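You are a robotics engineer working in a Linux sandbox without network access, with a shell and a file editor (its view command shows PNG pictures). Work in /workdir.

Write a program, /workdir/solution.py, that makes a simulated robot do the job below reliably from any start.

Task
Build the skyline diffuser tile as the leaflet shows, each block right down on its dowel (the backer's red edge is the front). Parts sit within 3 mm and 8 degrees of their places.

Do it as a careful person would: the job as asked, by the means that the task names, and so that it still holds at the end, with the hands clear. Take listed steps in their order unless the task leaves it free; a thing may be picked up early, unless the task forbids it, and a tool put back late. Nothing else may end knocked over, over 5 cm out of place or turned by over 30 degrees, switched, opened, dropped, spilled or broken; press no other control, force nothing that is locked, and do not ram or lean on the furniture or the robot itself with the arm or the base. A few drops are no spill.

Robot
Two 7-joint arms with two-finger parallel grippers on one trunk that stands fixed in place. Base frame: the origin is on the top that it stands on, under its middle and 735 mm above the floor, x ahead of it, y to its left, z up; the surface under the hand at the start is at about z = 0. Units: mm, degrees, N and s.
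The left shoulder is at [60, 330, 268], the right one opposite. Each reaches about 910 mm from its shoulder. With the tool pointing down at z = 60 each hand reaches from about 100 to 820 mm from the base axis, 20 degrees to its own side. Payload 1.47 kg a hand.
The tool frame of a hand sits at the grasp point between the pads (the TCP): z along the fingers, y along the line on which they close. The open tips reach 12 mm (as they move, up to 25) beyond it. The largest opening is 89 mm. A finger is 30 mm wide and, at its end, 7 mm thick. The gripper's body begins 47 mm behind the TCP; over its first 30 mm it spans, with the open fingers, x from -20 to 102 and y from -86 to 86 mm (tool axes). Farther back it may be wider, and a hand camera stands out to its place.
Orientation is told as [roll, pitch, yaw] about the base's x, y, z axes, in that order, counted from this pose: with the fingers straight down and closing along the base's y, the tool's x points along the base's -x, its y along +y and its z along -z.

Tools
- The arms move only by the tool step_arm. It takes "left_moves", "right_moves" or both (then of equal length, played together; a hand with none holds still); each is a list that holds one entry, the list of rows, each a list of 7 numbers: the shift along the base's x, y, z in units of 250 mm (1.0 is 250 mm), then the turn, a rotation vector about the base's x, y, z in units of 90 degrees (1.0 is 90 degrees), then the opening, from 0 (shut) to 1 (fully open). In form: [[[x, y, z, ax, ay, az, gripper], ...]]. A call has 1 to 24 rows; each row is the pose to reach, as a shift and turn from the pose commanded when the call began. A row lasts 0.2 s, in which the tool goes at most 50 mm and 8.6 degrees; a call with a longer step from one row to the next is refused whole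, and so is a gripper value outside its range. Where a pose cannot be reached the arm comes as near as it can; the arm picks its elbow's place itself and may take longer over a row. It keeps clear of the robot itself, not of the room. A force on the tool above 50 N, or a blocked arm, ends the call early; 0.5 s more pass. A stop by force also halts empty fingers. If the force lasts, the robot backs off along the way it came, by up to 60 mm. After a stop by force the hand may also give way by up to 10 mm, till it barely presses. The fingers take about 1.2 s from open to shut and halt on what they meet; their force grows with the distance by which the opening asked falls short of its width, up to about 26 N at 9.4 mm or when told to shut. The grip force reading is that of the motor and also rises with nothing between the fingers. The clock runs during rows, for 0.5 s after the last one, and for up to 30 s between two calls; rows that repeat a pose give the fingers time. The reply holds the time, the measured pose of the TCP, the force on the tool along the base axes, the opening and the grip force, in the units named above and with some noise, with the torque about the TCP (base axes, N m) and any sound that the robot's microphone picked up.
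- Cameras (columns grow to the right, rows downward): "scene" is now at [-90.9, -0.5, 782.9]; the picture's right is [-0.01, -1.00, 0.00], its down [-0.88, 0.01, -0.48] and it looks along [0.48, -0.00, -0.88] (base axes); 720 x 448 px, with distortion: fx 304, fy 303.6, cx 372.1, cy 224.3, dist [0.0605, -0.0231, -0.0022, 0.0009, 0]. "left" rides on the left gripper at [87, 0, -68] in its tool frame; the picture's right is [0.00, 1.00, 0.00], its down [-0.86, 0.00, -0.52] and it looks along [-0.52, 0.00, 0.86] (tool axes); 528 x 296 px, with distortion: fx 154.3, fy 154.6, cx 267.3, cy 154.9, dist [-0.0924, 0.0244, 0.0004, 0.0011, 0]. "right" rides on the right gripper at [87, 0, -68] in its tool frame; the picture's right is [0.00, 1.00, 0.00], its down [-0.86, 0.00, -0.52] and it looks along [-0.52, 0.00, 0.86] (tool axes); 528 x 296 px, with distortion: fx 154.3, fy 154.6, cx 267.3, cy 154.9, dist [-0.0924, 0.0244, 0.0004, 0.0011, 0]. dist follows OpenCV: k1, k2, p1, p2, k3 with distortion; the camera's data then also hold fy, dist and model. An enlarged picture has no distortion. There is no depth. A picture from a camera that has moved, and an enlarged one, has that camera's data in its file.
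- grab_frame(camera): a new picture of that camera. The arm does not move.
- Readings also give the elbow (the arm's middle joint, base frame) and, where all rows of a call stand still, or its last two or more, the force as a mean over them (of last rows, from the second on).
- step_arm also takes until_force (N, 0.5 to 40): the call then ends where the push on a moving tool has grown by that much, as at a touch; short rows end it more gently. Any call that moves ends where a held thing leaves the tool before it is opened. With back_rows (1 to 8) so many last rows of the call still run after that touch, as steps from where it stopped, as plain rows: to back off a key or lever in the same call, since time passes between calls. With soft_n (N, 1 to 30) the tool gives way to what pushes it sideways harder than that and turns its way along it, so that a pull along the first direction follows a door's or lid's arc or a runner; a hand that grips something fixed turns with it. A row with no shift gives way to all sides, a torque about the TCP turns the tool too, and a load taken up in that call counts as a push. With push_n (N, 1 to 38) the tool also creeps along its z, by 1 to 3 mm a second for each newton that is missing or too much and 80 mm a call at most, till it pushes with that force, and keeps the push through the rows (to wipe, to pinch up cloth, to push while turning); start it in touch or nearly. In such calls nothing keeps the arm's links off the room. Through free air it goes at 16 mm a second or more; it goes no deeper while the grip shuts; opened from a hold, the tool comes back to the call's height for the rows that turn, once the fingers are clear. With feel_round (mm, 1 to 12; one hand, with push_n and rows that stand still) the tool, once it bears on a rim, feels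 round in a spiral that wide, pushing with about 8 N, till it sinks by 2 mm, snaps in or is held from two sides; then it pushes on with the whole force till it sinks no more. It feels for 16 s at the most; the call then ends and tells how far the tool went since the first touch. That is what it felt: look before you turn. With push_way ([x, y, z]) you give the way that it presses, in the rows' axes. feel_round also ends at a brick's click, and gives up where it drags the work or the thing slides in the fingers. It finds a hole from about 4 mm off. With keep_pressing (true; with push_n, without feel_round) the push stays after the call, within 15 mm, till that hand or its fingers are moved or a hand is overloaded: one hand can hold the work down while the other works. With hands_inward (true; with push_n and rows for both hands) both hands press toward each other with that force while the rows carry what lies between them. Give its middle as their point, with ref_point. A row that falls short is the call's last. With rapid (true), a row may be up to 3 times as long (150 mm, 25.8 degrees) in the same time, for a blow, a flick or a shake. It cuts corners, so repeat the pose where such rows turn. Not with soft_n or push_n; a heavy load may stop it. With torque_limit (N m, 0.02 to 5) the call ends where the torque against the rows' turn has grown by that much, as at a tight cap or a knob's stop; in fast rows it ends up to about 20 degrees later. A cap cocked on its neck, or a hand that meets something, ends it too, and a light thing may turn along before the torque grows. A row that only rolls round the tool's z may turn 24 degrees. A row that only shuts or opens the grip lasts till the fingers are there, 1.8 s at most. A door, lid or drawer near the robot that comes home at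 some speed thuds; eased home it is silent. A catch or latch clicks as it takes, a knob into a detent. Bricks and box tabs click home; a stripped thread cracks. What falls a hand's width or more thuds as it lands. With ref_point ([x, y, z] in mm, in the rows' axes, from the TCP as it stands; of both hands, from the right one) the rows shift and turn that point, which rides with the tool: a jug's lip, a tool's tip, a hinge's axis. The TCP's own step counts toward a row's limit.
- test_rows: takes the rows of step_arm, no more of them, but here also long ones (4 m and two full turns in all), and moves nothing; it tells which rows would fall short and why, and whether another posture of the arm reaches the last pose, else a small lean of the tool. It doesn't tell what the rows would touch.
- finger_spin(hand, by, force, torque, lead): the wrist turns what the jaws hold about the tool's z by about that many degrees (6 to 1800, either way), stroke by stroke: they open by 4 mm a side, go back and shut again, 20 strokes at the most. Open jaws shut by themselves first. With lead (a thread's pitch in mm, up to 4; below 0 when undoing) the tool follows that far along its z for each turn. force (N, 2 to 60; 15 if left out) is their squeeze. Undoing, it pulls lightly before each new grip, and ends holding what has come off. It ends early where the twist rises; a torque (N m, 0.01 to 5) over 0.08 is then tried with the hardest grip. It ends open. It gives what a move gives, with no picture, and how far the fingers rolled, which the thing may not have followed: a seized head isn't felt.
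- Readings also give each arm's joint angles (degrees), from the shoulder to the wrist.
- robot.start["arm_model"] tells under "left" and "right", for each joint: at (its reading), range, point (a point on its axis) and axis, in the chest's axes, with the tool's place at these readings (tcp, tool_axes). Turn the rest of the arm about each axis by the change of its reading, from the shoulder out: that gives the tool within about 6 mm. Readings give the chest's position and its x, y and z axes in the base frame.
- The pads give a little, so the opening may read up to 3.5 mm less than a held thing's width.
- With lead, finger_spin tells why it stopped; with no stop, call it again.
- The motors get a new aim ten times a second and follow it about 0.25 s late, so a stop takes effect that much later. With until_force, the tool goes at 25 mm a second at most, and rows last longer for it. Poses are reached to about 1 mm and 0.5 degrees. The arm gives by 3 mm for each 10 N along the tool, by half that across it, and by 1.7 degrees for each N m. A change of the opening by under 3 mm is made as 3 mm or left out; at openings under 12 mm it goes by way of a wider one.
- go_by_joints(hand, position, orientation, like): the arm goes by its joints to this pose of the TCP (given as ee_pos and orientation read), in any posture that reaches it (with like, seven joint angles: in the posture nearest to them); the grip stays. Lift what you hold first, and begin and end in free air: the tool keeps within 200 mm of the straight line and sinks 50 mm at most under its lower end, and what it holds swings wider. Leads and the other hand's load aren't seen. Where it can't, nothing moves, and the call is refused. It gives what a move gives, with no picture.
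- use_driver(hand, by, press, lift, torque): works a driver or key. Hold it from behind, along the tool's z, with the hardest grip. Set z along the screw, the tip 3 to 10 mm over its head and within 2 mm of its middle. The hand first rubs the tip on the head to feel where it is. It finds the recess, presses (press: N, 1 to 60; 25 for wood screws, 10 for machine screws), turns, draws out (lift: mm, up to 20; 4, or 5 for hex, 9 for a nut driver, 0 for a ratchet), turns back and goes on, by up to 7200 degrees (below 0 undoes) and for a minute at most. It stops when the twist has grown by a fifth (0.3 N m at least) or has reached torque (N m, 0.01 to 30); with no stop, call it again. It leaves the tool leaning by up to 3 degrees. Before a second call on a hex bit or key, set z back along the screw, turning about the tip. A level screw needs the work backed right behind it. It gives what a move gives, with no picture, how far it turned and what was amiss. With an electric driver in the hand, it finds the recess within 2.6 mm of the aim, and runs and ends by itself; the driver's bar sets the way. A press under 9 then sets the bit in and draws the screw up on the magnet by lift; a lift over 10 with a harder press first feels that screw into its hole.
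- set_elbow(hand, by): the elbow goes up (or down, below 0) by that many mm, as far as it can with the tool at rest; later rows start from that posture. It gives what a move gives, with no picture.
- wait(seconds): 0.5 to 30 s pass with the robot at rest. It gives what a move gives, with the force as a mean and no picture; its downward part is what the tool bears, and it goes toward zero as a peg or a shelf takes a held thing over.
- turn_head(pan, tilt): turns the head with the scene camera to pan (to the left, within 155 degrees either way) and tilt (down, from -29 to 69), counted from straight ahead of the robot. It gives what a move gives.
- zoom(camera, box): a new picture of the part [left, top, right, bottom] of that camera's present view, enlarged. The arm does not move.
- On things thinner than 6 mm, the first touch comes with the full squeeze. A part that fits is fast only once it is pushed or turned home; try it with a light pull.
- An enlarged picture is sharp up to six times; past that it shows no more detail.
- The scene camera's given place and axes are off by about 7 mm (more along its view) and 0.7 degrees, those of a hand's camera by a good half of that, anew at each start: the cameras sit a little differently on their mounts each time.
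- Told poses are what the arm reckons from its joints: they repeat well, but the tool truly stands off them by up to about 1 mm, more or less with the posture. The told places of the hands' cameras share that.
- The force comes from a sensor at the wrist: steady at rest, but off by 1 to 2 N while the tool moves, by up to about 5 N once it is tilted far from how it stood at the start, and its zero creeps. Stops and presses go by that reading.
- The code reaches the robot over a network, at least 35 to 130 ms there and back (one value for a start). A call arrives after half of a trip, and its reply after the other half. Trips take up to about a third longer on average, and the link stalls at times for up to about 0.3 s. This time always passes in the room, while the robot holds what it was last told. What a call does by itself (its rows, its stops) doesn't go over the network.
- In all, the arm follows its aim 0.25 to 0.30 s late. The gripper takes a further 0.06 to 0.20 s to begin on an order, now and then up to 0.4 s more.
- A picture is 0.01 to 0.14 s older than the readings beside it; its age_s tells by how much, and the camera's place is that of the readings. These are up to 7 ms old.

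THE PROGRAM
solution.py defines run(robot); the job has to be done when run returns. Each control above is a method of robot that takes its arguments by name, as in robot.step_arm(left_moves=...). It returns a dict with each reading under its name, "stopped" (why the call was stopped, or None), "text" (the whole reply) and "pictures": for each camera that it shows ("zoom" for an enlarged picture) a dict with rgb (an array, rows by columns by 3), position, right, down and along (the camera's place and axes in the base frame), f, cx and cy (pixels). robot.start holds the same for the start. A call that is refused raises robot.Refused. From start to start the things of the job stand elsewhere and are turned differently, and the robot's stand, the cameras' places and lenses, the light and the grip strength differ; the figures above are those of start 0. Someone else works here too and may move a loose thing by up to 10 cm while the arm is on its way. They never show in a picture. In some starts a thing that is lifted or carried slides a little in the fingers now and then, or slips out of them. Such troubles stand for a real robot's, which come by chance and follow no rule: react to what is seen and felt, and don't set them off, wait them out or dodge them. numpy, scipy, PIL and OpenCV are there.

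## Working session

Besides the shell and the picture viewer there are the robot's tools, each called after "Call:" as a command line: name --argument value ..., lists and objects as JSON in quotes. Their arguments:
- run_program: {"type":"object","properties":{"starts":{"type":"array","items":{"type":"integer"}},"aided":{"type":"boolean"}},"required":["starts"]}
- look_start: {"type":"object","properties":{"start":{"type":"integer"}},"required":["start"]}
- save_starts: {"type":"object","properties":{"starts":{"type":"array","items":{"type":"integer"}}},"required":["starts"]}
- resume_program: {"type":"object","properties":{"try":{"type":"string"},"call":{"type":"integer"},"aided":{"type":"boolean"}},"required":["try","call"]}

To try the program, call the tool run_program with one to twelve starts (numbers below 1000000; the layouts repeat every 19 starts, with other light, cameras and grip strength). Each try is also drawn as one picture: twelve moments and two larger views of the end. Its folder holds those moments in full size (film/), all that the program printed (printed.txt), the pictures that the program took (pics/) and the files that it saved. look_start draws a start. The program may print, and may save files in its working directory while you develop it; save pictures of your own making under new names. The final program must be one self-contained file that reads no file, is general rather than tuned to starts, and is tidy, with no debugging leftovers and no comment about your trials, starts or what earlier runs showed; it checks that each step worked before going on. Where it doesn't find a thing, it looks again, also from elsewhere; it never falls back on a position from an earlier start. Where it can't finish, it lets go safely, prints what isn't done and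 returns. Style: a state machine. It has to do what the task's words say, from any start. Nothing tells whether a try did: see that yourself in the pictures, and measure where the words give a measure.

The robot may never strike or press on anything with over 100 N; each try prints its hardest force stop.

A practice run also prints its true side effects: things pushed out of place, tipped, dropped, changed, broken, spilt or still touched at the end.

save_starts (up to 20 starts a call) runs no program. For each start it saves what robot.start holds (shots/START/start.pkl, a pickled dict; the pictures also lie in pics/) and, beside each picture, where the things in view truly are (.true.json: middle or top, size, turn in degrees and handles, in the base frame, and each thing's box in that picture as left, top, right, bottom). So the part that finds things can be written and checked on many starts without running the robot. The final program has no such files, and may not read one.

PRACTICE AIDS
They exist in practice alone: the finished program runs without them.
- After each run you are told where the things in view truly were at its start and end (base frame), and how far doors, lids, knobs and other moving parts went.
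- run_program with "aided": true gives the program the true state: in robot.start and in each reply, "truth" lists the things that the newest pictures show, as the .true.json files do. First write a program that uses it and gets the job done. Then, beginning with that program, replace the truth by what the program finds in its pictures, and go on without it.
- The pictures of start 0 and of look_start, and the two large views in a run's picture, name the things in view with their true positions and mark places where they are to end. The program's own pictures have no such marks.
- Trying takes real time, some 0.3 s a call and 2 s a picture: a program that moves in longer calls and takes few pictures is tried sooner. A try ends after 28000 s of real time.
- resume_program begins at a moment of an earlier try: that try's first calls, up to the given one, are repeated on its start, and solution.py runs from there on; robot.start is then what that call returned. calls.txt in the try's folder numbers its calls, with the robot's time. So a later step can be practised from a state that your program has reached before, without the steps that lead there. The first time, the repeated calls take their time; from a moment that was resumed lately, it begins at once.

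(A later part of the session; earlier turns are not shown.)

Call:
run_program --starts '[188,189,190,191,192,193,194,195,196,197,198,245]' --aided false

```text
start 188: the program ran to its end; ended at 854 s after 405 calls; force stops 0; side effects: none; picture: runs/036_start188/film.png
truly, at the start (base frame, mm): three-inch tile block middle [431.0, 257.0, 38.0], turned -97.0 degrees; one-inch tile block middle [172.0, 84.0, 13.0], turned -129.0 degrees; four-inch tile block middle [490.0, 263.0, 51.0], turned -78.0 degrees; two-inch tile block middle [339.0, 267.0, 25.0], turned -81.0 degrees; four-inch tile block middle [401.0, -264.0, 51.0], turned -106.0 degrees; two-inch tile block middle [189.0, -225.0, 25.0], turned -75.0 degrees; three-inch tile block middle [311.0, -258.0, 38.0], turned -101.0 degrees; one-inch tile block middle [170.0, -84.0, 13.0], turned -100.0 degrees; one-inch tile block middle [331.0, 155.0, 13.0], turned -96.0 degrees; three-inch tile block middle [398.0, 355.0, 38.0], turned -68.0 degrees; two-inch tile block middle [448.0, 170.0, 25.0], turned -119.0 degrees; four-inch tile block middle [467.0, 354.0, 51.0], turned -101.0 degrees; two-inch tile block middle [424.0, -152.0, 25.0], turned -108.0 degrees; four-inch tile block middle [379.0, -338.0, 51.0], turned -79.0 degrees; one-inch tile block middle [318.0, -178.0, 13.0], turned -99.0 degrees; three-inch tile block middle [242.0, -333.0, 38.0], turned -89.0 degrees
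truly, at the end (base frame, mm): three-inch tile block middle [405.0, 61.0, 50.0], turned -97.0 degrees; one-inch tile block middle [400.0, 23.0, 25.0], turned -95.0 degrees; four-inch tile block middle [366.0, 66.0, 63.0], turned -96.0 degrees; two-inch tile block middle [288.0, 75.0, 37.0], turned -97.0 degrees; four-inch tile block middle [314.0, -45.0, 63.0], turned -96.0 degrees; two-inch tile block middle [318.0, -7.0, 37.0], turned -97.0 degrees; three-inch tile block middle [275.0, -42.0, 50.0], turned -96.0 degrees; one-inch tile block middle [280.0, -3.0, 25.0], turned -97.0 degrees; one-inch tile block middle [327.0, 71.0, 25.0], turned -97.0 degrees; three-inch tile block middle [323.0, 31.0, 50.0], turned -97.0 degrees; two-inch tile block middle [361.0, 27.0, 37.0], turned -97.0 degrees; four-inch tile block middle [284.0, 36.0, 63.0], turned -97.0 degrees; two-inch tile block middle [391.0, -55.0, 37.0], turned -96.0 degrees; four-inch tile block middle [396.0, -16.0, 63.0], turned -6.0 degrees; one-inch tile block middle [353.0, -50.0, 25.0], turned -97.0 degrees; three-inch tile block middle [356.0, -12.0, 50.0], turned -7.0 degrees
One brown one-inch block fell from the hand; looking for it.
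The tile is built: all sixteen blocks are down on their dowels.

start 189: the program ran to its end; ended at 649 s after 329 calls; force stops 0; side effects: none; picture: runs/036_start189/film.png
truly, at the start (base frame, mm): three-inch tile block middle [347.0, 214.0, 38.0], turned -106.0 degrees; one-inch tile block middle [136.0, 107.0, 13.0], turned -121.0 degrees; four-inch tile block middle [418.0, 225.0, 51.0], turned -86.0 degrees; two-inch tile block middle [156.0, 218.0, 25.0], turned -126.0 degrees; four-inch tile block middle [435.0, -294.0, 51.0], turned -104.0 degrees; two-inch tile block middle [187.0, -313.0, 25.0], turned -79.0 degrees; three-inch tile block middle [275.0, -288.0, 38.0], turned -80.0 degrees; one-inch tile block middle [134.0, -123.0, 13.0], turned -142.0 degrees; one-inch tile block middle [273.0, 154.0, 13.0], turned -78.0 degrees; three-inch tile block middle [304.0, 291.0, 38.0], turned -97.0 degrees; two-inch tile block middle [391.0, 139.0, 25.0], turned -102.0 degrees; four-inch tile block middle [483.0, 261.0, 51.0], turned -139.0 degrees; two-inch tile block middle [394.0, -218.0, 25.0], turned -131.0 degrees; four-inch tile block middle [332.0, -368.0, 51.0], turned -71.0 degrees; one-inch tile block middle [233.0, -215.0, 13.0], turned -58.0 degrees; three-inch tile block middle [334.0, -309.0, 38.0], turned -88.0 degrees
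truly, at the end (base frame, mm): three-inch tile block middle [355.0, 11.0, 50.0], turned -97.0 degrees; one-inch tile block middle [350.0, -28.0, 25.0], turned 173.0 degrees; four-inch tile block middle [316.0, 16.0, 63.0], turned -97.0 degrees; two-inch tile block middle [239.0, 25.0, 37.0], turned -97.0 degrees; four-inch tile block middle [346.0, -66.0, 63.0], turned -97.0 degrees; two-inch tile block middle [268.0, -57.0, 37.0], turned -97.0 degrees; three-inch tile block middle [224.0, -91.0, 50.0], turned -97.0 degrees; one-inch tile block middle [230.0, -53.0, 25.0], turned 173.0 degrees; one-inch tile block middle [277.0, 20.0, 25.0], turned -97.0 degrees; three-inch tile block middle [273.0, -18.0, 50.0], turned -97.0 degrees; two-inch tile block middle [312.0, -23.0, 37.0], turned -97.0 degrees; four-inch tile block middle [234.0, -14.0, 63.0], turned 173.0 degrees; two-inch tile block middle [341.0, -105.0, 37.0], turned -97.0 degrees; four-inch tile block middle [263.0, -96.0, 63.0], turned -7.0 degrees; one-inch tile block middle [302.0, -100.0, 25.0], turned -7.0 degrees; three-inch tile block middle [307.0, -61.0, 50.0], turned -97.0 degrees
The tile is built: all sixteen blocks are down on their dowels.

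start 190: the program ran to its end; ended at 637 s after 340 calls; force stops 0; side effects: none; picture: runs/036_start190/film.png
truly, at the start (base frame, mm): three-inch tile block middle [357.0, 267.0, 38.0], turned -100.0 degrees; one-inch tile block middle [265.0, 200.0, 13.0], turned -128.0 degrees; four-inch tile block middle [463.0, 235.0, 51.0], turned -110.0 degrees; two-inch tile block middle [245.0, 271.0, 25.0], turned -97.0 degrees; four-inch tile block middle [377.0, -244.0, 51.0], turned -75.0 degrees; two-inch tile block middle [235.0, -245.0, 25.0], turned -67.0 degrees; three-inch tile block middle [305.0, -243.0, 38.0], turned -93.0 degrees; one-inch tile block middle [162.0, -78.0, 13.0], turned -114.0 degrees; one-inch tile block middle [362.0, 203.0, 13.0], turned -86.0 degrees; three-inch tile block middle [289.0, 336.0, 38.0], turned -125.0 degrees; two-inch tile block middle [426.0, 173.0, 25.0], turned -88.0 degrees; four-inch tile block middle [475.0, 319.0, 51.0], turned -76.0 degrees; two-inch tile block middle [427.0, -175.0, 25.0], turned -103.0 degrees; four-inch tile block middle [414.0, -340.0, 51.0], turned 19.0 degrees; one-inch tile block middle [225.0, -135.0, 13.0], turned -75.0 degrees; three-inch tile block middle [301.0, -329.0, 38.0], turned -130.0 degrees
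truly, at the end (base frame, mm): three-inch tile block middle [405.0, 61.0, 50.0], turned -97.0 degrees; one-inch tile block middle [327.0, 70.0, 25.0], turned -97.0 degrees; four-inch tile block middle [366.0, 67.0, 63.0], turned -96.0 degrees; two-inch tile block middle [289.0, 75.0, 37.0], turned -96.0 degrees; four-inch tile block middle [314.0, -46.0, 63.0], turned -97.0 degrees; two-inch tile block middle [318.0, -7.0, 37.0], turned -97.0 degrees; three-inch tile block middle [275.0, -41.0, 50.0], turned -96.0 degrees; one-inch tile block middle [280.0, -2.0, 25.0], turned -97.0 degrees; one-inch tile block middle [400.0, 23.0, 25.0], turned -96.0 degrees; three-inch tile block middle [322.0, 31.0, 50.0], turned -7.0 degrees; two-inch tile block middle [361.0, 28.0, 37.0], turned -97.0 degrees; four-inch tile block middle [284.0, 36.0, 63.0], turned -97.0 degrees; two-inch tile block middle [391.0, -55.0, 37.0], turned -97.0 degrees; four-inch tile block middle [396.0, -15.0, 63.0], turned 83.0 degrees; one-inch tile block middle [353.0, -50.0, 25.0], turned -97.0 degrees; three-inch tile block middle [357.0, -11.0, 50.0], turned -96.0 degrees
The tile is built: all sixteen blocks are down on their dowels.

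start 191: the program ran to its end; ended at 718 s after 375 calls; force stops 0; side effects: none; picture: runs/036_start191/film.png
truly, at the start (base frame, mm): three-inch tile block middle [380.0, 272.0, 38.0], turned -88.0 degrees; one-inch tile block middle [287.0, 176.0, 13.0], turned -95.0 degrees; four-inch tile block middle [562.0, 200.0, 51.0], turned -86.0 degrees; two-inch tile block middle [201.0, 132.0, 25.0], turned -100.0 degrees; four-inch tile block middle [422.0, -270.0, 51.0], turned -118.0 degrees; two-inch tile block middle [203.0, -222.0, 25.0], turned 66.0 degrees; three-inch tile block middle [182.0, -114.0, 38.0], turned -102.0 degrees; one-inch tile block middle [247.0, -150.0, 13.0], turned -101.0 degrees; one-inch tile block middle [379.0, 145.0, 13.0], turned -90.0 degrees; three-inch tile block middle [310.0, 357.0, 38.0], turned -78.0 degrees; two-inch tile block middle [443.0, 154.0, 25.0], turned -104.0 degrees; four-inch tile block middle [498.0, 312.0, 51.0], turned -103.0 degrees; two-inch tile block middle [391.0, -192.0, 25.0], turned -127.0 degrees; four-inch tile block middle [482.0, -347.0, 51.0], turned -104.0 degrees; one-inch tile block middle [318.0, -185.0, 13.0], turned -92.0 degrees; three-inch tile block middle [195.0, -341.0, 38.0], turned 31.0 degrees
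truly, at the end (base frame, mm): three-inch tile block middle [405.0, 62.0, 50.0], turned -96.0 degrees; one-inch tile block middle [327.0, 70.0, 25.0], turned -96.0 degrees; four-inch tile block middle [283.0, 36.0, 63.0], turned -96.0 degrees; two-inch tile block middle [288.0, 75.0, 37.0], turned -96.0 degrees; four-inch tile block middle [313.0, -46.0, 63.0], turned -96.0 degrees; two-inch tile block middle [317.0, -7.0, 37.0], turned 83.0 degrees; three-inch tile block middle [274.0, -41.0, 50.0], turned -96.0 degrees; one-inch tile block middle [279.0, -3.0, 25.0], turned -96.0 degrees; one-inch tile block middle [400.0, 22.0, 25.0], turned -96.0 degrees; three-inch tile block middle [323.0, 32.0, 50.0], turned -96.0 degrees; two-inch tile block middle [361.0, 27.0, 37.0], turned -96.0 degrees; four-inch tile block middle [366.0, 66.0, 63.0], turned -96.0 degrees; two-inch tile block middle [391.0, -55.0, 37.0], turned -96.0 degrees; four-inch tile block middle [395.0, -16.0, 63.0], turned -96.0 degrees; one-inch tile block middle [352.0, -50.0, 25.0], turned -96.0 degrees; three-inch tile block middle [356.0, -11.0, 50.0], turned -7.0 degrees
One brown one-inch block fell from the hand; looking for it.
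One grey two-inch block sits askew or has slid in the fingers; allowing for that.
The tile is built: all sixteen blocks are down on their dowels.

start 192: the program ran to its end; ended at 747 s after 375 calls; force stops 0; side effects: none; picture: runs/036_start192/film.png
truly, at the start (base frame, mm): three-inch tile block middle [371.0, 248.0, 38.0], turned -74.0 degrees; one-inch tile block middle [246.0, 216.0, 13.0], turned -92.0 degrees; four-inch tile block middle [515.0, 168.0, 51.0], turned -100.0 degrees; two-inch tile block middle [285.0, 280.0, 25.0], turned -120.0 degrees; four-inch tile block middle [399.0, -262.0, 51.0], turned -100.0 degrees; two-inch tile block middle [205.0, -223.0, 25.0], turned -91.0 degrees; three-inch tile block middle [301.0, -253.0, 38.0], turned -35.0 degrees; one-inch tile block middle [184.0, -101.0, 13.0], turned -131.0 degrees; one-inch tile block middle [357.0, 166.0, 13.0], turned -129.0 degrees; three-inch tile block middle [355.0, 345.0, 38.0], turned 141.0 degrees; two-inch tile block middle [427.0, 170.0, 25.0], turned -92.0 degrees; four-inch tile block middle [454.0, 236.0, 51.0], turned 152.0 degrees; two-inch tile block middle [421.0, -164.0, 25.0], turned -126.0 degrees; four-inch tile block middle [475.0, -355.0, 51.0], turned -113.0 degrees; one-inch tile block middle [325.0, -157.0, 13.0], turned -83.0 degrees; three-inch tile block middle [223.0, -304.0, 38.0], turned -69.0 degrees
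truly, at the end (base frame, mm): three-inch tile block middle [405.0, 62.0, 50.0], turned -97.0 degrees; one-inch tile block middle [400.0, 23.0, 25.0], turned -97.0 degrees; four-inch tile block middle [396.0, -16.0, 63.0], turned -96.0 degrees; two-inch tile block middle [288.0, 75.0, 37.0], turned -97.0 degrees; four-inch tile block middle [313.0, -46.0, 63.0], turned -97.0 degrees; two-inch tile block middle [318.0, -7.0, 37.0], turned -97.0 degrees; three-inch tile block middle [275.0, -41.0, 50.0], turned -7.0 degrees; one-inch tile block middle [280.0, -3.0, 25.0], turned -97.0 degrees; one-inch tile block middle [327.0, 71.0, 25.0], turned -97.0 degrees; three-inch tile block middle [323.0, 32.0, 50.0], turned 173.0 degrees; two-inch tile block middle [361.0, 27.0, 37.0], turned -8.0 degrees; four-inch tile block middle [366.0, 66.0, 63.0], turned 173.0 degrees; two-inch tile block middle [391.0, -55.0, 37.0], turned -97.0 degrees; four-inch tile block middle [283.0, 37.0, 63.0], turned -97.0 degrees; one-inch tile block middle [353.0, -50.0, 25.0], turned -97.0 degrees; three-inch tile block middle [356.0, -11.0, 50.0], turned -97.0 degrees
One brown one-inch block fell from the hand; looking for it.
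The tile is built: all sixteen blocks are down on their dowels.

start 193: the program ran to its end; ended at 614 s after 316 calls; force stops 0; side effects: none; picture: runs/036_start193/film.png
truly, at the start (base frame, mm): three-inch tile block middle [450.0, 251.0, 38.0], turned -77.0 degrees; one-inch tile block middle [292.0, 166.0, 13.0], turned -125.0 degrees; four-inch tile block middle [515.0, 208.0, 51.0], turned -75.0 degrees; two-inch tile block middle [249.0, 276.0, 25.0], turned -102.0 degrees; four-inch tile block middle [429.0, -244.0, 51.0], turned -82.0 degrees; two-inch tile block middle [103.0, -159.0, 25.0], turned -91.0 degrees; three-inch tile block middle [180.0, -140.0, 38.0], turned -97.0 degrees; one-inch tile block middle [260.0, -193.0, 13.0], turned -115.0 degrees; one-inch tile block middle [355.0, 175.0, 13.0], turned -97.0 degrees; three-inch tile block middle [473.0, 330.0, 38.0], turned 69.0 degrees; two-inch tile block middle [428.0, 169.0, 25.0], turned -108.0 degrees; four-inch tile block middle [589.0, 228.0, 51.0], turned -72.0 degrees; two-inch tile block middle [424.0, -170.0, 25.0], turned -103.0 degrees; four-inch tile block middle [389.0, -307.0, 51.0], turned -110.0 degrees; one-inch tile block middle [329.0, -171.0, 13.0], turned -105.0 degrees; three-inch tile block middle [249.0, -311.0, 38.0], turned -165.0 degrees
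truly, at the end (base frame, mm): three-inch tile block middle [405.0, 62.0, 50.0], turned -96.0 degrees; one-inch tile block middle [280.0, -2.0, 25.0], turned -97.0 degrees; four-inch tile block middle [366.0, 66.0, 63.0], turned -97.0 degrees; two-inch tile block middle [288.0, 75.0, 37.0], turned -96.0 degrees; four-inch tile block middle [314.0, -45.0, 63.0], turned -97.0 degrees; two-inch tile block middle [318.0, -6.0, 37.0], turned -97.0 degrees; three-inch tile block middle [275.0, -41.0, 50.0], turned -97.0 degrees; one-inch tile block middle [400.0, 24.0, 25.0], turned -97.0 degrees; one-inch tile block middle [327.0, 71.0, 25.0], turned -97.0 degrees; three-inch tile block middle [323.0, 32.0, 50.0], turned 83.0 degrees; two-inch tile block middle [361.0, 28.0, 37.0], turned -97.0 degrees; four-inch tile block middle [284.0, 36.0, 63.0], turned -97.0 degrees; two-inch tile block middle [391.0, -54.0, 37.0], turned -97.0 degrees; four-inch tile block middle [396.0, -15.0, 63.0], turned -96.0 degrees; one-inch tile block middle [353.0, -50.0, 25.0], turned -96.0 degrees; three-inch tile block middle [357.0, -11.0, 50.0], turned 173.0 degrees
The tile is built: all sixteen blocks are down on their dowels.

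start 194: the program ran to its end; ended at 821 s after 418 calls; force stops 0; side effects: none; picture: runs/036_start194/film.png
truly, at the start (base frame, mm): three-inch tile block middle [380.0, 262.0, 38.0], turned -118.0 degrees; one-inch tile block middle [302.0, 240.0, 13.0], turned -69.0 degrees; four-inch tile block middle [465.0, 250.0, 51.0], turned -91.0 degrees; two-inch tile block middle [193.0, 273.0, 25.0], turned -66.0 degrees; four-inch tile block middle [488.0, -218.0, 51.0], turned -50.0 degrees; two-inch tile block middle [111.0, -159.0, 25.0], turned -105.0 degrees; three-inch tile block middle [377.0, -247.0, 38.0], turned 98.0 degrees; one-inch tile block middle [182.0, -71.0, 13.0], turned -77.0 degrees; one-inch tile block middle [268.0, 152.0, 13.0], turned -77.0 degrees; three-inch tile block middle [413.0, 346.0, 38.0], turned -178.0 degrees; two-inch tile block middle [435.0, 177.0, 25.0], turned -84.0 degrees; four-inch tile block middle [491.0, 361.0, 51.0], turned -71.0 degrees; two-inch tile block middle [419.0, -151.0, 25.0], turned -83.0 degrees; four-inch tile block middle [435.0, -335.0, 51.0], turned -58.0 degrees; one-inch tile block middle [254.0, -160.0, 13.0], turned -100.0 degrees; three-inch tile block middle [236.0, -342.0, 38.0], turned -111.0 degrees
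truly, at the end (base frame, mm): three-inch tile block middle [405.0, 61.0, 50.0], turned -96.0 degrees; one-inch tile block middle [400.0, 22.0, 25.0], turned -97.0 degrees; four-inch tile block middle [366.0, 66.0, 63.0], turned -96.0 degrees; two-inch tile block middle [318.0, -7.0, 37.0], turned 174.0 degrees; four-inch tile block middle [396.0, -16.0, 63.0], turned -6.0 degrees; two-inch tile block middle [289.0, 75.0, 37.0], turned -97.0 degrees; three-inch tile block middle [275.0, -42.0, 50.0], turned 84.0 degrees; one-inch tile block middle [279.0, -2.0, 25.0], turned -97.0 degrees; one-inch tile block middle [327.0, 70.0, 25.0], turned -97.0 degrees; three-inch tile block middle [323.0, 31.0, 50.0], turned 173.0 degrees; two-inch tile block middle [362.0, 27.0, 37.0], turned -96.0 degrees; four-inch tile block middle [284.0, 36.0, 63.0], turned -96.0 degrees; two-inch tile block middle [391.0, -55.0, 37.0], turned -96.0 degrees; four-inch tile block middle [314.0, -46.0, 63.0], turned -7.0 degrees; one-inch tile block middle [353.0, -51.0, 25.0], turned -97.0 degrees; three-inch tile block middle [357.0, -11.0, 50.0], turned -96.0 degrees
One grey two-inch block fell from the hand; looking for it.
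One grey two-inch block could not be taken where it was seen; looking again.
One grey two-inch block could not be taken where it was seen; looking again.
One grey two-inch block could not be taken where it was seen; looking again.
The tile is built: all sixteen blocks are down on their dowels.

start 195: the program ran to its end; ended at 594 s after 311 calls; force stops 0; side effects: none; picture: runs/036_start195/film.png
truly, at the start (base frame, mm): three-inch tile block middle [376.0, 263.0, 38.0], turned -89.0 degrees; one-inch tile block middle [164.0, 165.0, 13.0], turned -62.0 degrees; four-inch tile block middle [443.0, 237.0, 51.0], turned -85.0 degrees; two-inch tile block middle [170.0, 242.0, 25.0], turned -95.0 degrees; four-inch tile block middle [453.0, -201.0, 51.0], turned -59.0 degrees; two-inch tile block middle [276.0, -228.0, 25.0], turned -68.0 degrees; three-inch tile block middle [347.0, -247.0, 38.0], turned -88.0 degrees; one-inch tile block middle [234.0, -147.0, 13.0], turned -81.0 degrees; one-inch tile block middle [307.0, 198.0, 13.0], turned -68.0 degrees; three-inch tile block middle [322.0, 400.0, 38.0], turned -68.0 degrees; two-inch tile block middle [426.0, 179.0, 25.0], turned -91.0 degrees; four-inch tile block middle [486.0, 365.0, 51.0], turned -77.0 degrees; two-inch tile block middle [385.0, -169.0, 25.0], turned 44.0 degrees; four-inch tile block middle [462.0, -311.0, 51.0], turned -77.0 degrees; one-inch tile block middle [305.0, -165.0, 13.0], turned -93.0 degrees; three-inch tile block middle [197.0, -301.0, 38.0], turned -80.0 degrees
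truly, at the end (base frame, mm): three-inch tile block middle [405.0, 61.0, 50.0], turned -96.0 degrees; one-inch tile block middle [400.0, 23.0, 25.0], turned -96.0 degrees; four-inch tile block middle [366.0, 66.0, 63.0], turned -96.0 degrees; two-inch tile block middle [288.0, 75.0, 37.0], turned -96.0 degrees; four-inch tile block middle [396.0, -17.0, 63.0], turned -7.0 degrees; two-inch tile block middle [318.0, -8.0, 37.0], turned -96.0 degrees; three-inch tile block middle [275.0, -42.0, 50.0], turned -97.0 degrees; one-inch tile block middle [279.0, -3.0, 25.0], turned -96.0 degrees; one-inch tile block middle [327.0, 70.0, 25.0], turned -96.0 degrees; three-inch tile block middle [323.0, 31.0, 50.0], turned -96.0 degrees; two-inch tile block middle [361.0, 27.0, 37.0], turned -97.0 degrees; four-inch tile block middle [283.0, 36.0, 63.0], turned -96.0 degrees; two-inch tile block middle [391.0, -55.0, 37.0], turned 84.0 degrees; four-inch tile block middle [314.0, -46.0, 63.0], turned -97.0 degrees; one-inch tile block middle [352.0, -51.0, 25.0], turned -97.0 degrees; three-inch tile block middle [357.0, -12.0, 50.0], turned -97.0 degrees
The tile is built: all sixteen blocks are down on their dowels.

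start 196: the program ran to its end; ended at 583 s after 319 calls; force stops 0; side effects: none; picture: runs/036_start196/film.png
truly, at the start (base frame, mm): three-inch tile block middle [332.0, 319.0, 38.0], turned -84.0 degrees; one-inch tile block middle [124.0, 143.0, 13.0], turned 161.0 degrees; four-inch tile block middle [450.0, 246.0, 51.0], turned -101.0 degrees; two-inch tile block middle [140.0, 253.0, 25.0], turned -121.0 degrees; four-inch tile block middle [367.0, -210.0, 51.0], turned -99.0 degrees; two-inch tile block middle [101.0, -151.0, 25.0], turned -111.0 degrees; three-inch tile block middle [285.0, -188.0, 38.0], turned 99.0 degrees; one-inch tile block middle [207.0, -102.0, 13.0], turned -93.0 degrees; one-inch tile block middle [324.0, 198.0, 13.0], turned -91.0 degrees; three-inch tile block middle [363.0, 454.0, 38.0], turned 133.0 degrees; two-inch tile block middle [382.0, 221.0, 25.0], turned -79.0 degrees; four-inch tile block middle [464.0, 398.0, 51.0], turned -80.0 degrees; two-inch tile block middle [347.0, -96.0, 25.0], turned 174.0 degrees; four-inch tile block middle [355.0, -315.0, 51.0], turned -115.0 degrees; one-inch tile block middle [278.0, -127.0, 13.0], turned -76.0 degrees; three-inch tile block middle [179.0, -289.0, 38.0], turned -90.0 degrees
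truly, at the end (base frame, mm): three-inch tile block middle [354.0, 112.0, 50.0], turned -97.0 degrees; one-inch tile block middle [350.0, 73.0, 25.0], turned 174.0 degrees; four-inch tile block middle [316.0, 116.0, 63.0], turned -97.0 degrees; two-inch tile block middle [268.0, 43.0, 37.0], turned 173.0 degrees; four-inch tile block middle [264.0, 5.0, 63.0], turned -96.0 degrees; two-inch tile block middle [238.0, 125.0, 37.0], turned -97.0 degrees; three-inch tile block middle [224.0, 9.0, 50.0], turned 83.0 degrees; one-inch tile block middle [302.0, 0.0, 25.0], turned -96.0 degrees; one-inch tile block middle [277.0, 120.0, 25.0], turned -97.0 degrees; three-inch tile block middle [272.0, 82.0, 50.0], turned 173.0 degrees; two-inch tile block middle [311.0, 77.0, 37.0], turned -97.0 degrees; four-inch tile block middle [345.0, 35.0, 63.0], turned -97.0 degrees; two-inch tile block middle [341.0, -5.0, 37.0], turned 173.0 degrees; four-inch tile block middle [234.0, 87.0, 63.0], turned -97.0 degrees; one-inch tile block middle [229.0, 48.0, 25.0], turned -97.0 degrees; three-inch tile block middle [306.0, 39.0, 50.0], turned -97.0 degrees
The tile is built: all sixteen blocks are down on their dowels.

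start 197: the program ran to its end; ended at 562 s after 312 calls; force stops 0; side effects: none; picture: runs/036_start197/film.png
truly, at the start (base frame, mm): three-inch tile block middle [418.0, 256.0, 38.0], turned -103.0 degrees; one-inch tile block middle [250.0, 202.0, 13.0], turned -97.0 degrees; four-inch tile block middle [574.0, 205.0, 51.0], turned -91.0 degrees; two-inch tile block middle [202.0, 284.0, 25.0], turned -51.0 degrees; four-inch tile block middle [412.0, -238.0, 51.0], turned -100.0 degrees; two-inch tile block middle [193.0, -223.0, 25.0], turned -70.0 degrees; three-inch tile block middle [299.0, -237.0, 38.0], turned -72.0 degrees; one-inch tile block middle [192.0, -16.0, 13.0], turned -143.0 degrees; one-inch tile block middle [366.0, 164.0, 13.0], turned -116.0 degrees; three-inch tile block middle [370.0, 343.0, 38.0], turned -120.0 degrees; two-inch tile block middle [430.0, 187.0, 25.0], turned -105.0 degrees; four-inch tile block middle [563.0, 295.0, 51.0], turned -107.0 degrees; two-inch tile block middle [405.0, -138.0, 25.0], turned -102.0 degrees; four-inch tile block middle [397.0, -306.0, 51.0], turned -69.0 degrees; one-inch tile block middle [221.0, -133.0, 13.0], turned -82.0 degrees; three-inch tile block middle [236.0, -301.0, 38.0], turned -86.0 degrees
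truly, at the end (base frame, mm): three-inch tile block middle [403.0, 61.0, 50.0], turned -97.0 degrees; one-inch tile block middle [326.0, 70.0, 25.0], turned -96.0 degrees; four-inch tile block middle [283.0, 36.0, 63.0], turned -96.0 degrees; two-inch tile block middle [287.0, 75.0, 37.0], turned -7.0 degrees; four-inch tile block middle [313.0, -46.0, 63.0], turned -97.0 degrees; two-inch tile block middle [317.0, -8.0, 37.0], turned -97.0 degrees; three-inch tile block middle [274.0, -42.0, 50.0], turned -96.0 degrees; one-inch tile block middle [278.0, -3.0, 25.0], turned 174.0 degrees; one-inch tile block middle [399.0, 23.0, 25.0], turned -97.0 degrees; three-inch tile block middle [322.0, 31.0, 50.0], turned -97.0 degrees; two-inch tile block middle [360.0, 27.0, 37.0], turned -97.0 degrees; four-inch tile block middle [365.0, 66.0, 63.0], turned 173.0 degrees; two-inch tile block middle [391.0, -55.0, 37.0], turned -97.0 degrees; four-inch tile block middle [395.0, -16.0, 63.0], turned -7.0 degrees; one-inch tile block middle [352.0, -51.0, 25.0], turned -96.0 degrees; three-inch tile block middle [356.0, -12.0, 50.0], turned -96.0 degrees
The tile is built: all sixteen blocks are down on their dowels.

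start 198: the program ran to its end; ended at 648 s after 324 calls; force stops 0; side effects: none; picture: runs/036_start198/film.png
truly, at the start (base frame, mm): three-inch tile block middle [384.0, 250.0, 38.0], turned 173.0 degrees; one-inch tile block middle [247.0, 229.0, 13.0], turned -84.0 degrees; four-inch tile block middle [472.0, 265.0, 51.0], turned -95.0 degrees; two-inch tile block middle [172.0, 195.0, 25.0], turned -131.0 degrees; four-inch tile block middle [409.0, -263.0, 51.0], turned 21.0 degrees; two-inch tile block middle [313.0, -310.0, 25.0], turned 84.0 degrees; three-inch tile block middle [320.0, -240.0, 38.0], turned -85.0 degrees; one-inch tile block middle [168.0, -140.0, 13.0], turned -110.0 degrees; one-inch tile block middle [283.0, 158.0, 13.0], turned -75.0 degrees; three-inch tile block middle [336.0, 333.0, 38.0], turned -115.0 degrees; two-inch tile block middle [447.0, 201.0, 25.0], turned -103.0 degrees; four-inch tile block middle [454.0, 345.0, 51.0], turned -132.0 degrees; two-inch tile block middle [378.0, -179.0, 25.0], turned -92.0 degrees; four-inch tile block middle [387.0, -374.0, 51.0], turned -82.0 degrees; one-inch tile block middle [294.0, -127.0, 13.0], turned -88.0 degrees; three-inch tile block middle [217.0, -351.0, 38.0], turned -121.0 degrees
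truly, at the end (base frame, mm): three-inch tile block middle [405.0, 62.0, 50.0], turned 173.0 degrees; one-inch tile block middle [400.0, 24.0, 25.0], turned -96.0 degrees; four-inch tile block middle [366.0, 67.0, 63.0], turned -97.0 degrees; two-inch tile block middle [289.0, 76.0, 37.0], turned -97.0 degrees; four-inch tile block middle [313.0, -45.0, 63.0], turned -7.0 degrees; two-inch tile block middle [318.0, -6.0, 37.0], turned 83.0 degrees; three-inch tile block middle [275.0, -40.0, 50.0], turned -97.0 degrees; one-inch tile block middle [280.0, -2.0, 25.0], turned -97.0 degrees; one-inch tile block middle [327.0, 71.0, 25.0], turned -97.0 degrees; three-inch tile block middle [323.0, 32.0, 50.0], turned -96.0 degrees; two-inch tile block middle [362.0, 28.0, 37.0], turned 84.0 degrees; four-inch tile block middle [284.0, 37.0, 63.0], turned -96.0 degrees; two-inch tile block middle [391.0, -54.0, 37.0], turned -97.0 degrees; four-inch tile block middle [395.0, -15.0, 63.0], turned -97.0 degrees; one-inch tile block middle [353.0, -50.0, 25.0], turned -96.0 degrees; three-inch tile block middle [357.0, -11.0, 50.0], turned 173.0 degrees
One grey two-inch block could not be taken where it was seen; looking again.
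The tile is built: all sixteen blocks are down on their dowels.

start 245: the program ran to its end; ended at 582 s after 321 calls; force stops 0; side effects: none; picture: runs/036_start245/film.png
truly, at the start (base frame, mm): three-inch tile block middle [431.0, 257.0, 38.0], turned -97.0 degrees; one-inch tile block middle [172.0, 84.0, 13.0], turned -129.0 degrees; four-inch tile block middle [490.0, 263.0, 51.0], turned -78.0 degrees; two-inch tile block middle [339.0, 267.0, 25.0], turned -81.0 degrees; four-inch tile block middle [401.0, -264.0, 51.0], turned -106.0 degrees; two-inch tile block middle [189.0, -225.0, 25.0], turned -75.0 degrees; three-inch tile block middle [311.0, -258.0, 38.0], turned -101.0 degrees; one-inch tile block middle [170.0, -84.0, 13.0], turned -100.0 degrees; one-inch tile block middle [331.0, 155.0, 13.0], turned -96.0 degrees; three-inch tile block middle [398.0, 355.0, 38.0], turned -68.0 degrees; two-inch tile block middle [448.0, 170.0, 25.0], turned -119.0 degrees; four-inch tile block middle [467.0, 354.0, 51.0], turned -101.0 degrees; two-inch tile block middle [424.0, -152.0, 25.0], turned -108.0 degrees; four-inch tile block middle [379.0, -338.0, 51.0], turned -79.0 degrees; one-inch tile block middle [318.0, -178.0, 13.0], turned -99.0 degrees; three-inch tile block middle [242.0, -333.0, 38.0], turned -89.0 degrees
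truly, at the end (base frame, mm): three-inch tile block middle [404.0, 61.0, 50.0], turned -96.0 degrees; one-inch tile block middle [400.0, 22.0, 25.0], turned -96.0 degrees; four-inch tile block middle [365.0, 65.0, 63.0], turned -96.0 degrees; two-inch tile block middle [288.0, 75.0, 37.0], turned -97.0 degrees; four-inch tile block middle [314.0, -46.0, 63.0], turned -97.0 degrees; two-inch tile block middle [318.0, -7.0, 37.0], turned -97.0 degrees; three-inch tile block middle [275.0, -41.0, 50.0], turned -96.0 degrees; one-inch tile block middle [280.0, -3.0, 25.0], turned -98.0 degrees; one-inch tile block middle [327.0, 70.0, 25.0], turned -96.0 degrees; three-inch tile block middle [323.0, 31.0, 50.0], turned -97.0 degrees; two-inch tile block middle [362.0, 27.0, 37.0], turned -96.0 degrees; four-inch tile block middle [284.0, 36.0, 63.0], turned -97.0 degrees; two-inch tile block middle [391.0, -55.0, 37.0], turned -97.0 degrees; four-inch tile block middle [396.0, -16.0, 63.0], turned -7.0 degrees; one-inch tile block middle [352.0, -51.0, 25.0], turned -98.0 degrees; three-inch tile block middle [357.0, -12.0, 50.0], turned -7.0 degrees
The tile is built: all sixteen blocks are down on their dowels.
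```

```bash
cd /workdir; md5sum solution.py dev/final_035.py; md5sum runs/035_*/solution.py runs/036_*/solution.py | cut -d' ' -f1 | sort | uniq -c
for k in "fell from" "has slid" "could not be taken" "tile is built" "Not finished"; do echo "$k: $(cat runs/035_*/printed.txt runs/036_*/printed.txt | grep -c "$k") in $(grep -l "$k" runs/035_*/printed.txt runs/036_*/printed.txt | wc -l) tries"; done
grep -n "open(\|pickle\|truth\|DEV\|TODO" solution.py; awk 'length>120' solution.py | wc -l
python3 - <<'E'
import cv2,glob,numpy as np
Z=sorted(glob.glob('runs/036_start194/pics/*_zoom.png'))
import json
ims=[cv2.imread(Z[i]) for i in (12,-3,-2,-1)]
ims=[cv2.resize(i,(int(i.shape[1]*450/i.shape[0]),450)) for i in ims]
a,b=np.hstack(ims[:2]),np.hstack(ims[2:]); w=max(a.shape[1],b.shape[1])
pad=lambda i:np.pad(i,((0,0),(0,w-i.shape[1]),(0,0)))
cv2.imwrite('/tmp/end.png',np.vstack([pad(a),pad(b)]))
E
```

```text
77fa8e5cd3e3beba5a77d9d502922699  solution.py
77fa8e5cd3e3beba5a77d9d502922699  dev/final_035.py
     24 77fa8e5cd3e3beba5a77d9d502922699
fell from: 6 in 6 tries
has slid: 4 in 3 tries
could not be taken: 8 in 5 tries
tile is built: 24 in 24 tries
Not finished: 0 in 0 tries
0
```

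View /tmp/end.png

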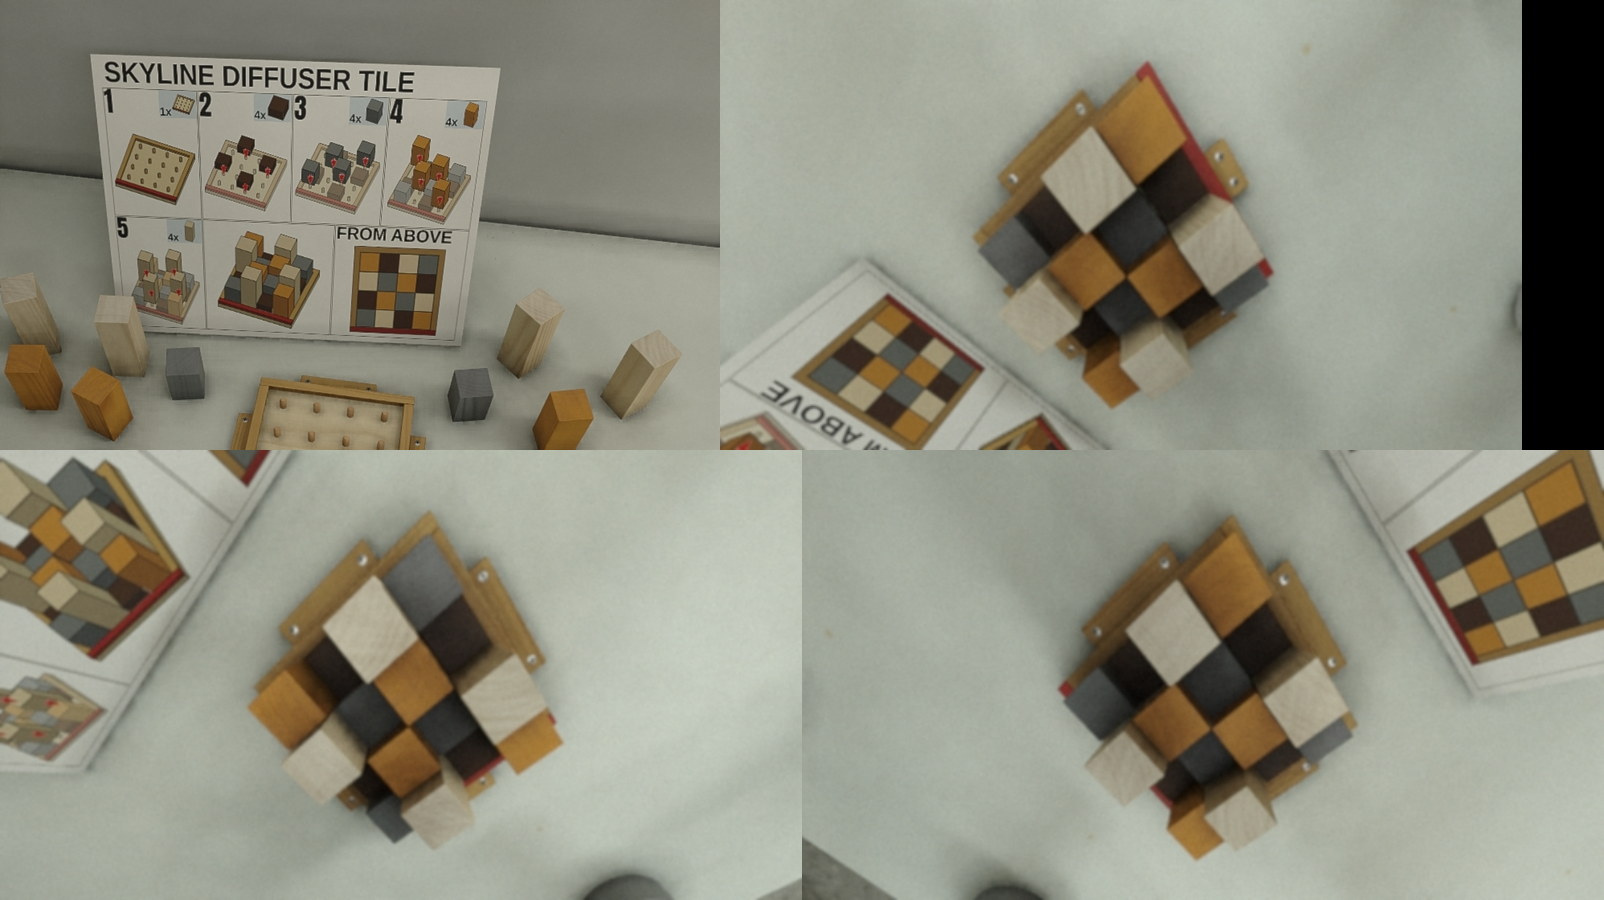

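View /workdir/runs/036_start194/film.png

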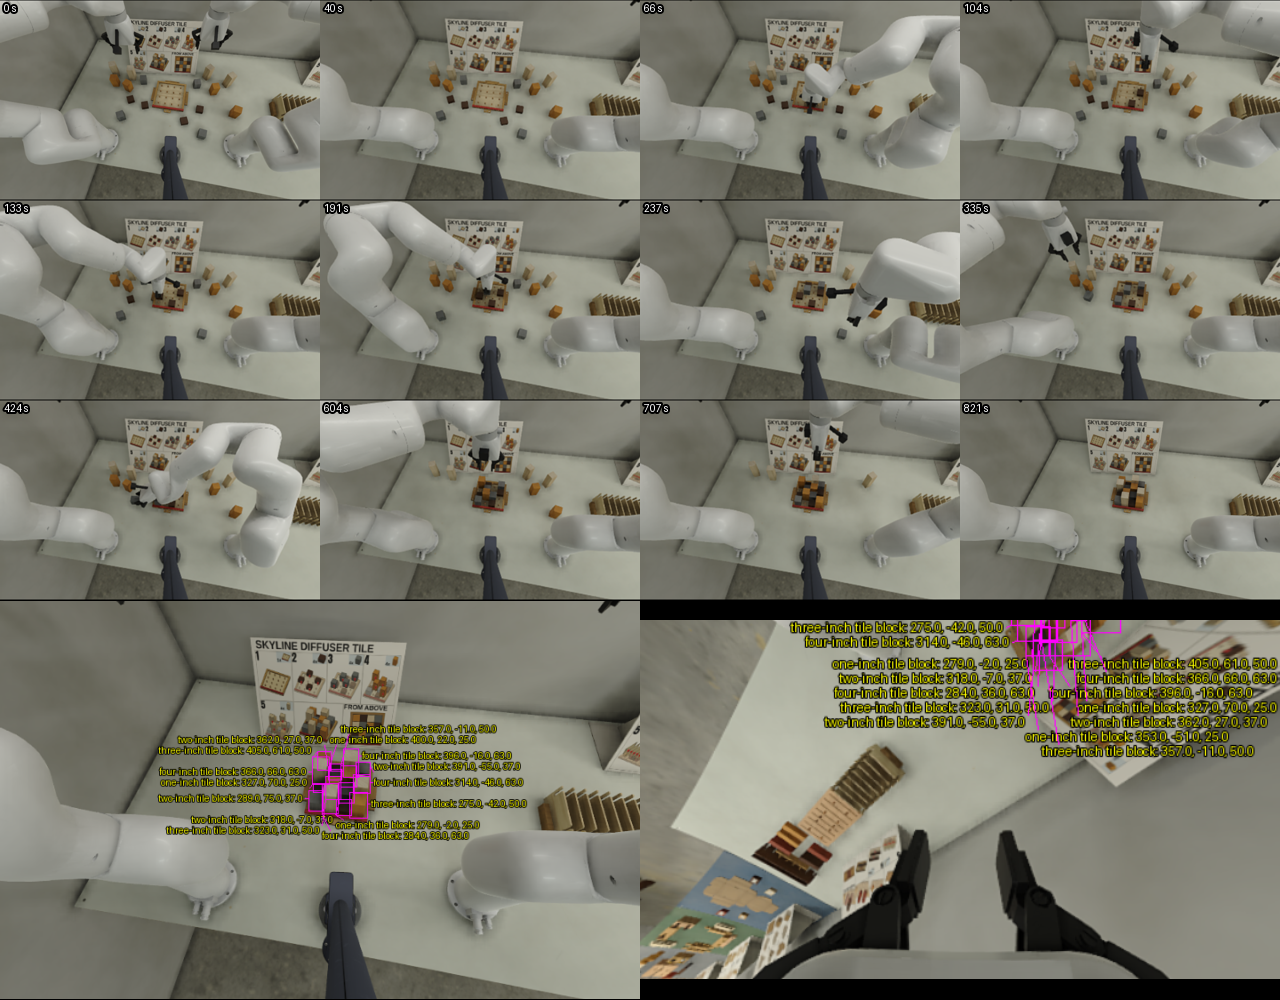

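```bash
cd /workdir && md5sum solution.py dev/final_035.py && python3 -m py_compile solution.py && echo compiles && wc -l solution.py && grep -nE "open\(|truth|pickle|imwrite|np\.save|np\.load" solution.py | head
```

```text
77fa8e5cd3e3beba5a77d9d502922699  solution.py
77fa8e5cd3e3beba5a77d9d502922699  dev/final_035.py
compiles
1925 solution.py
```

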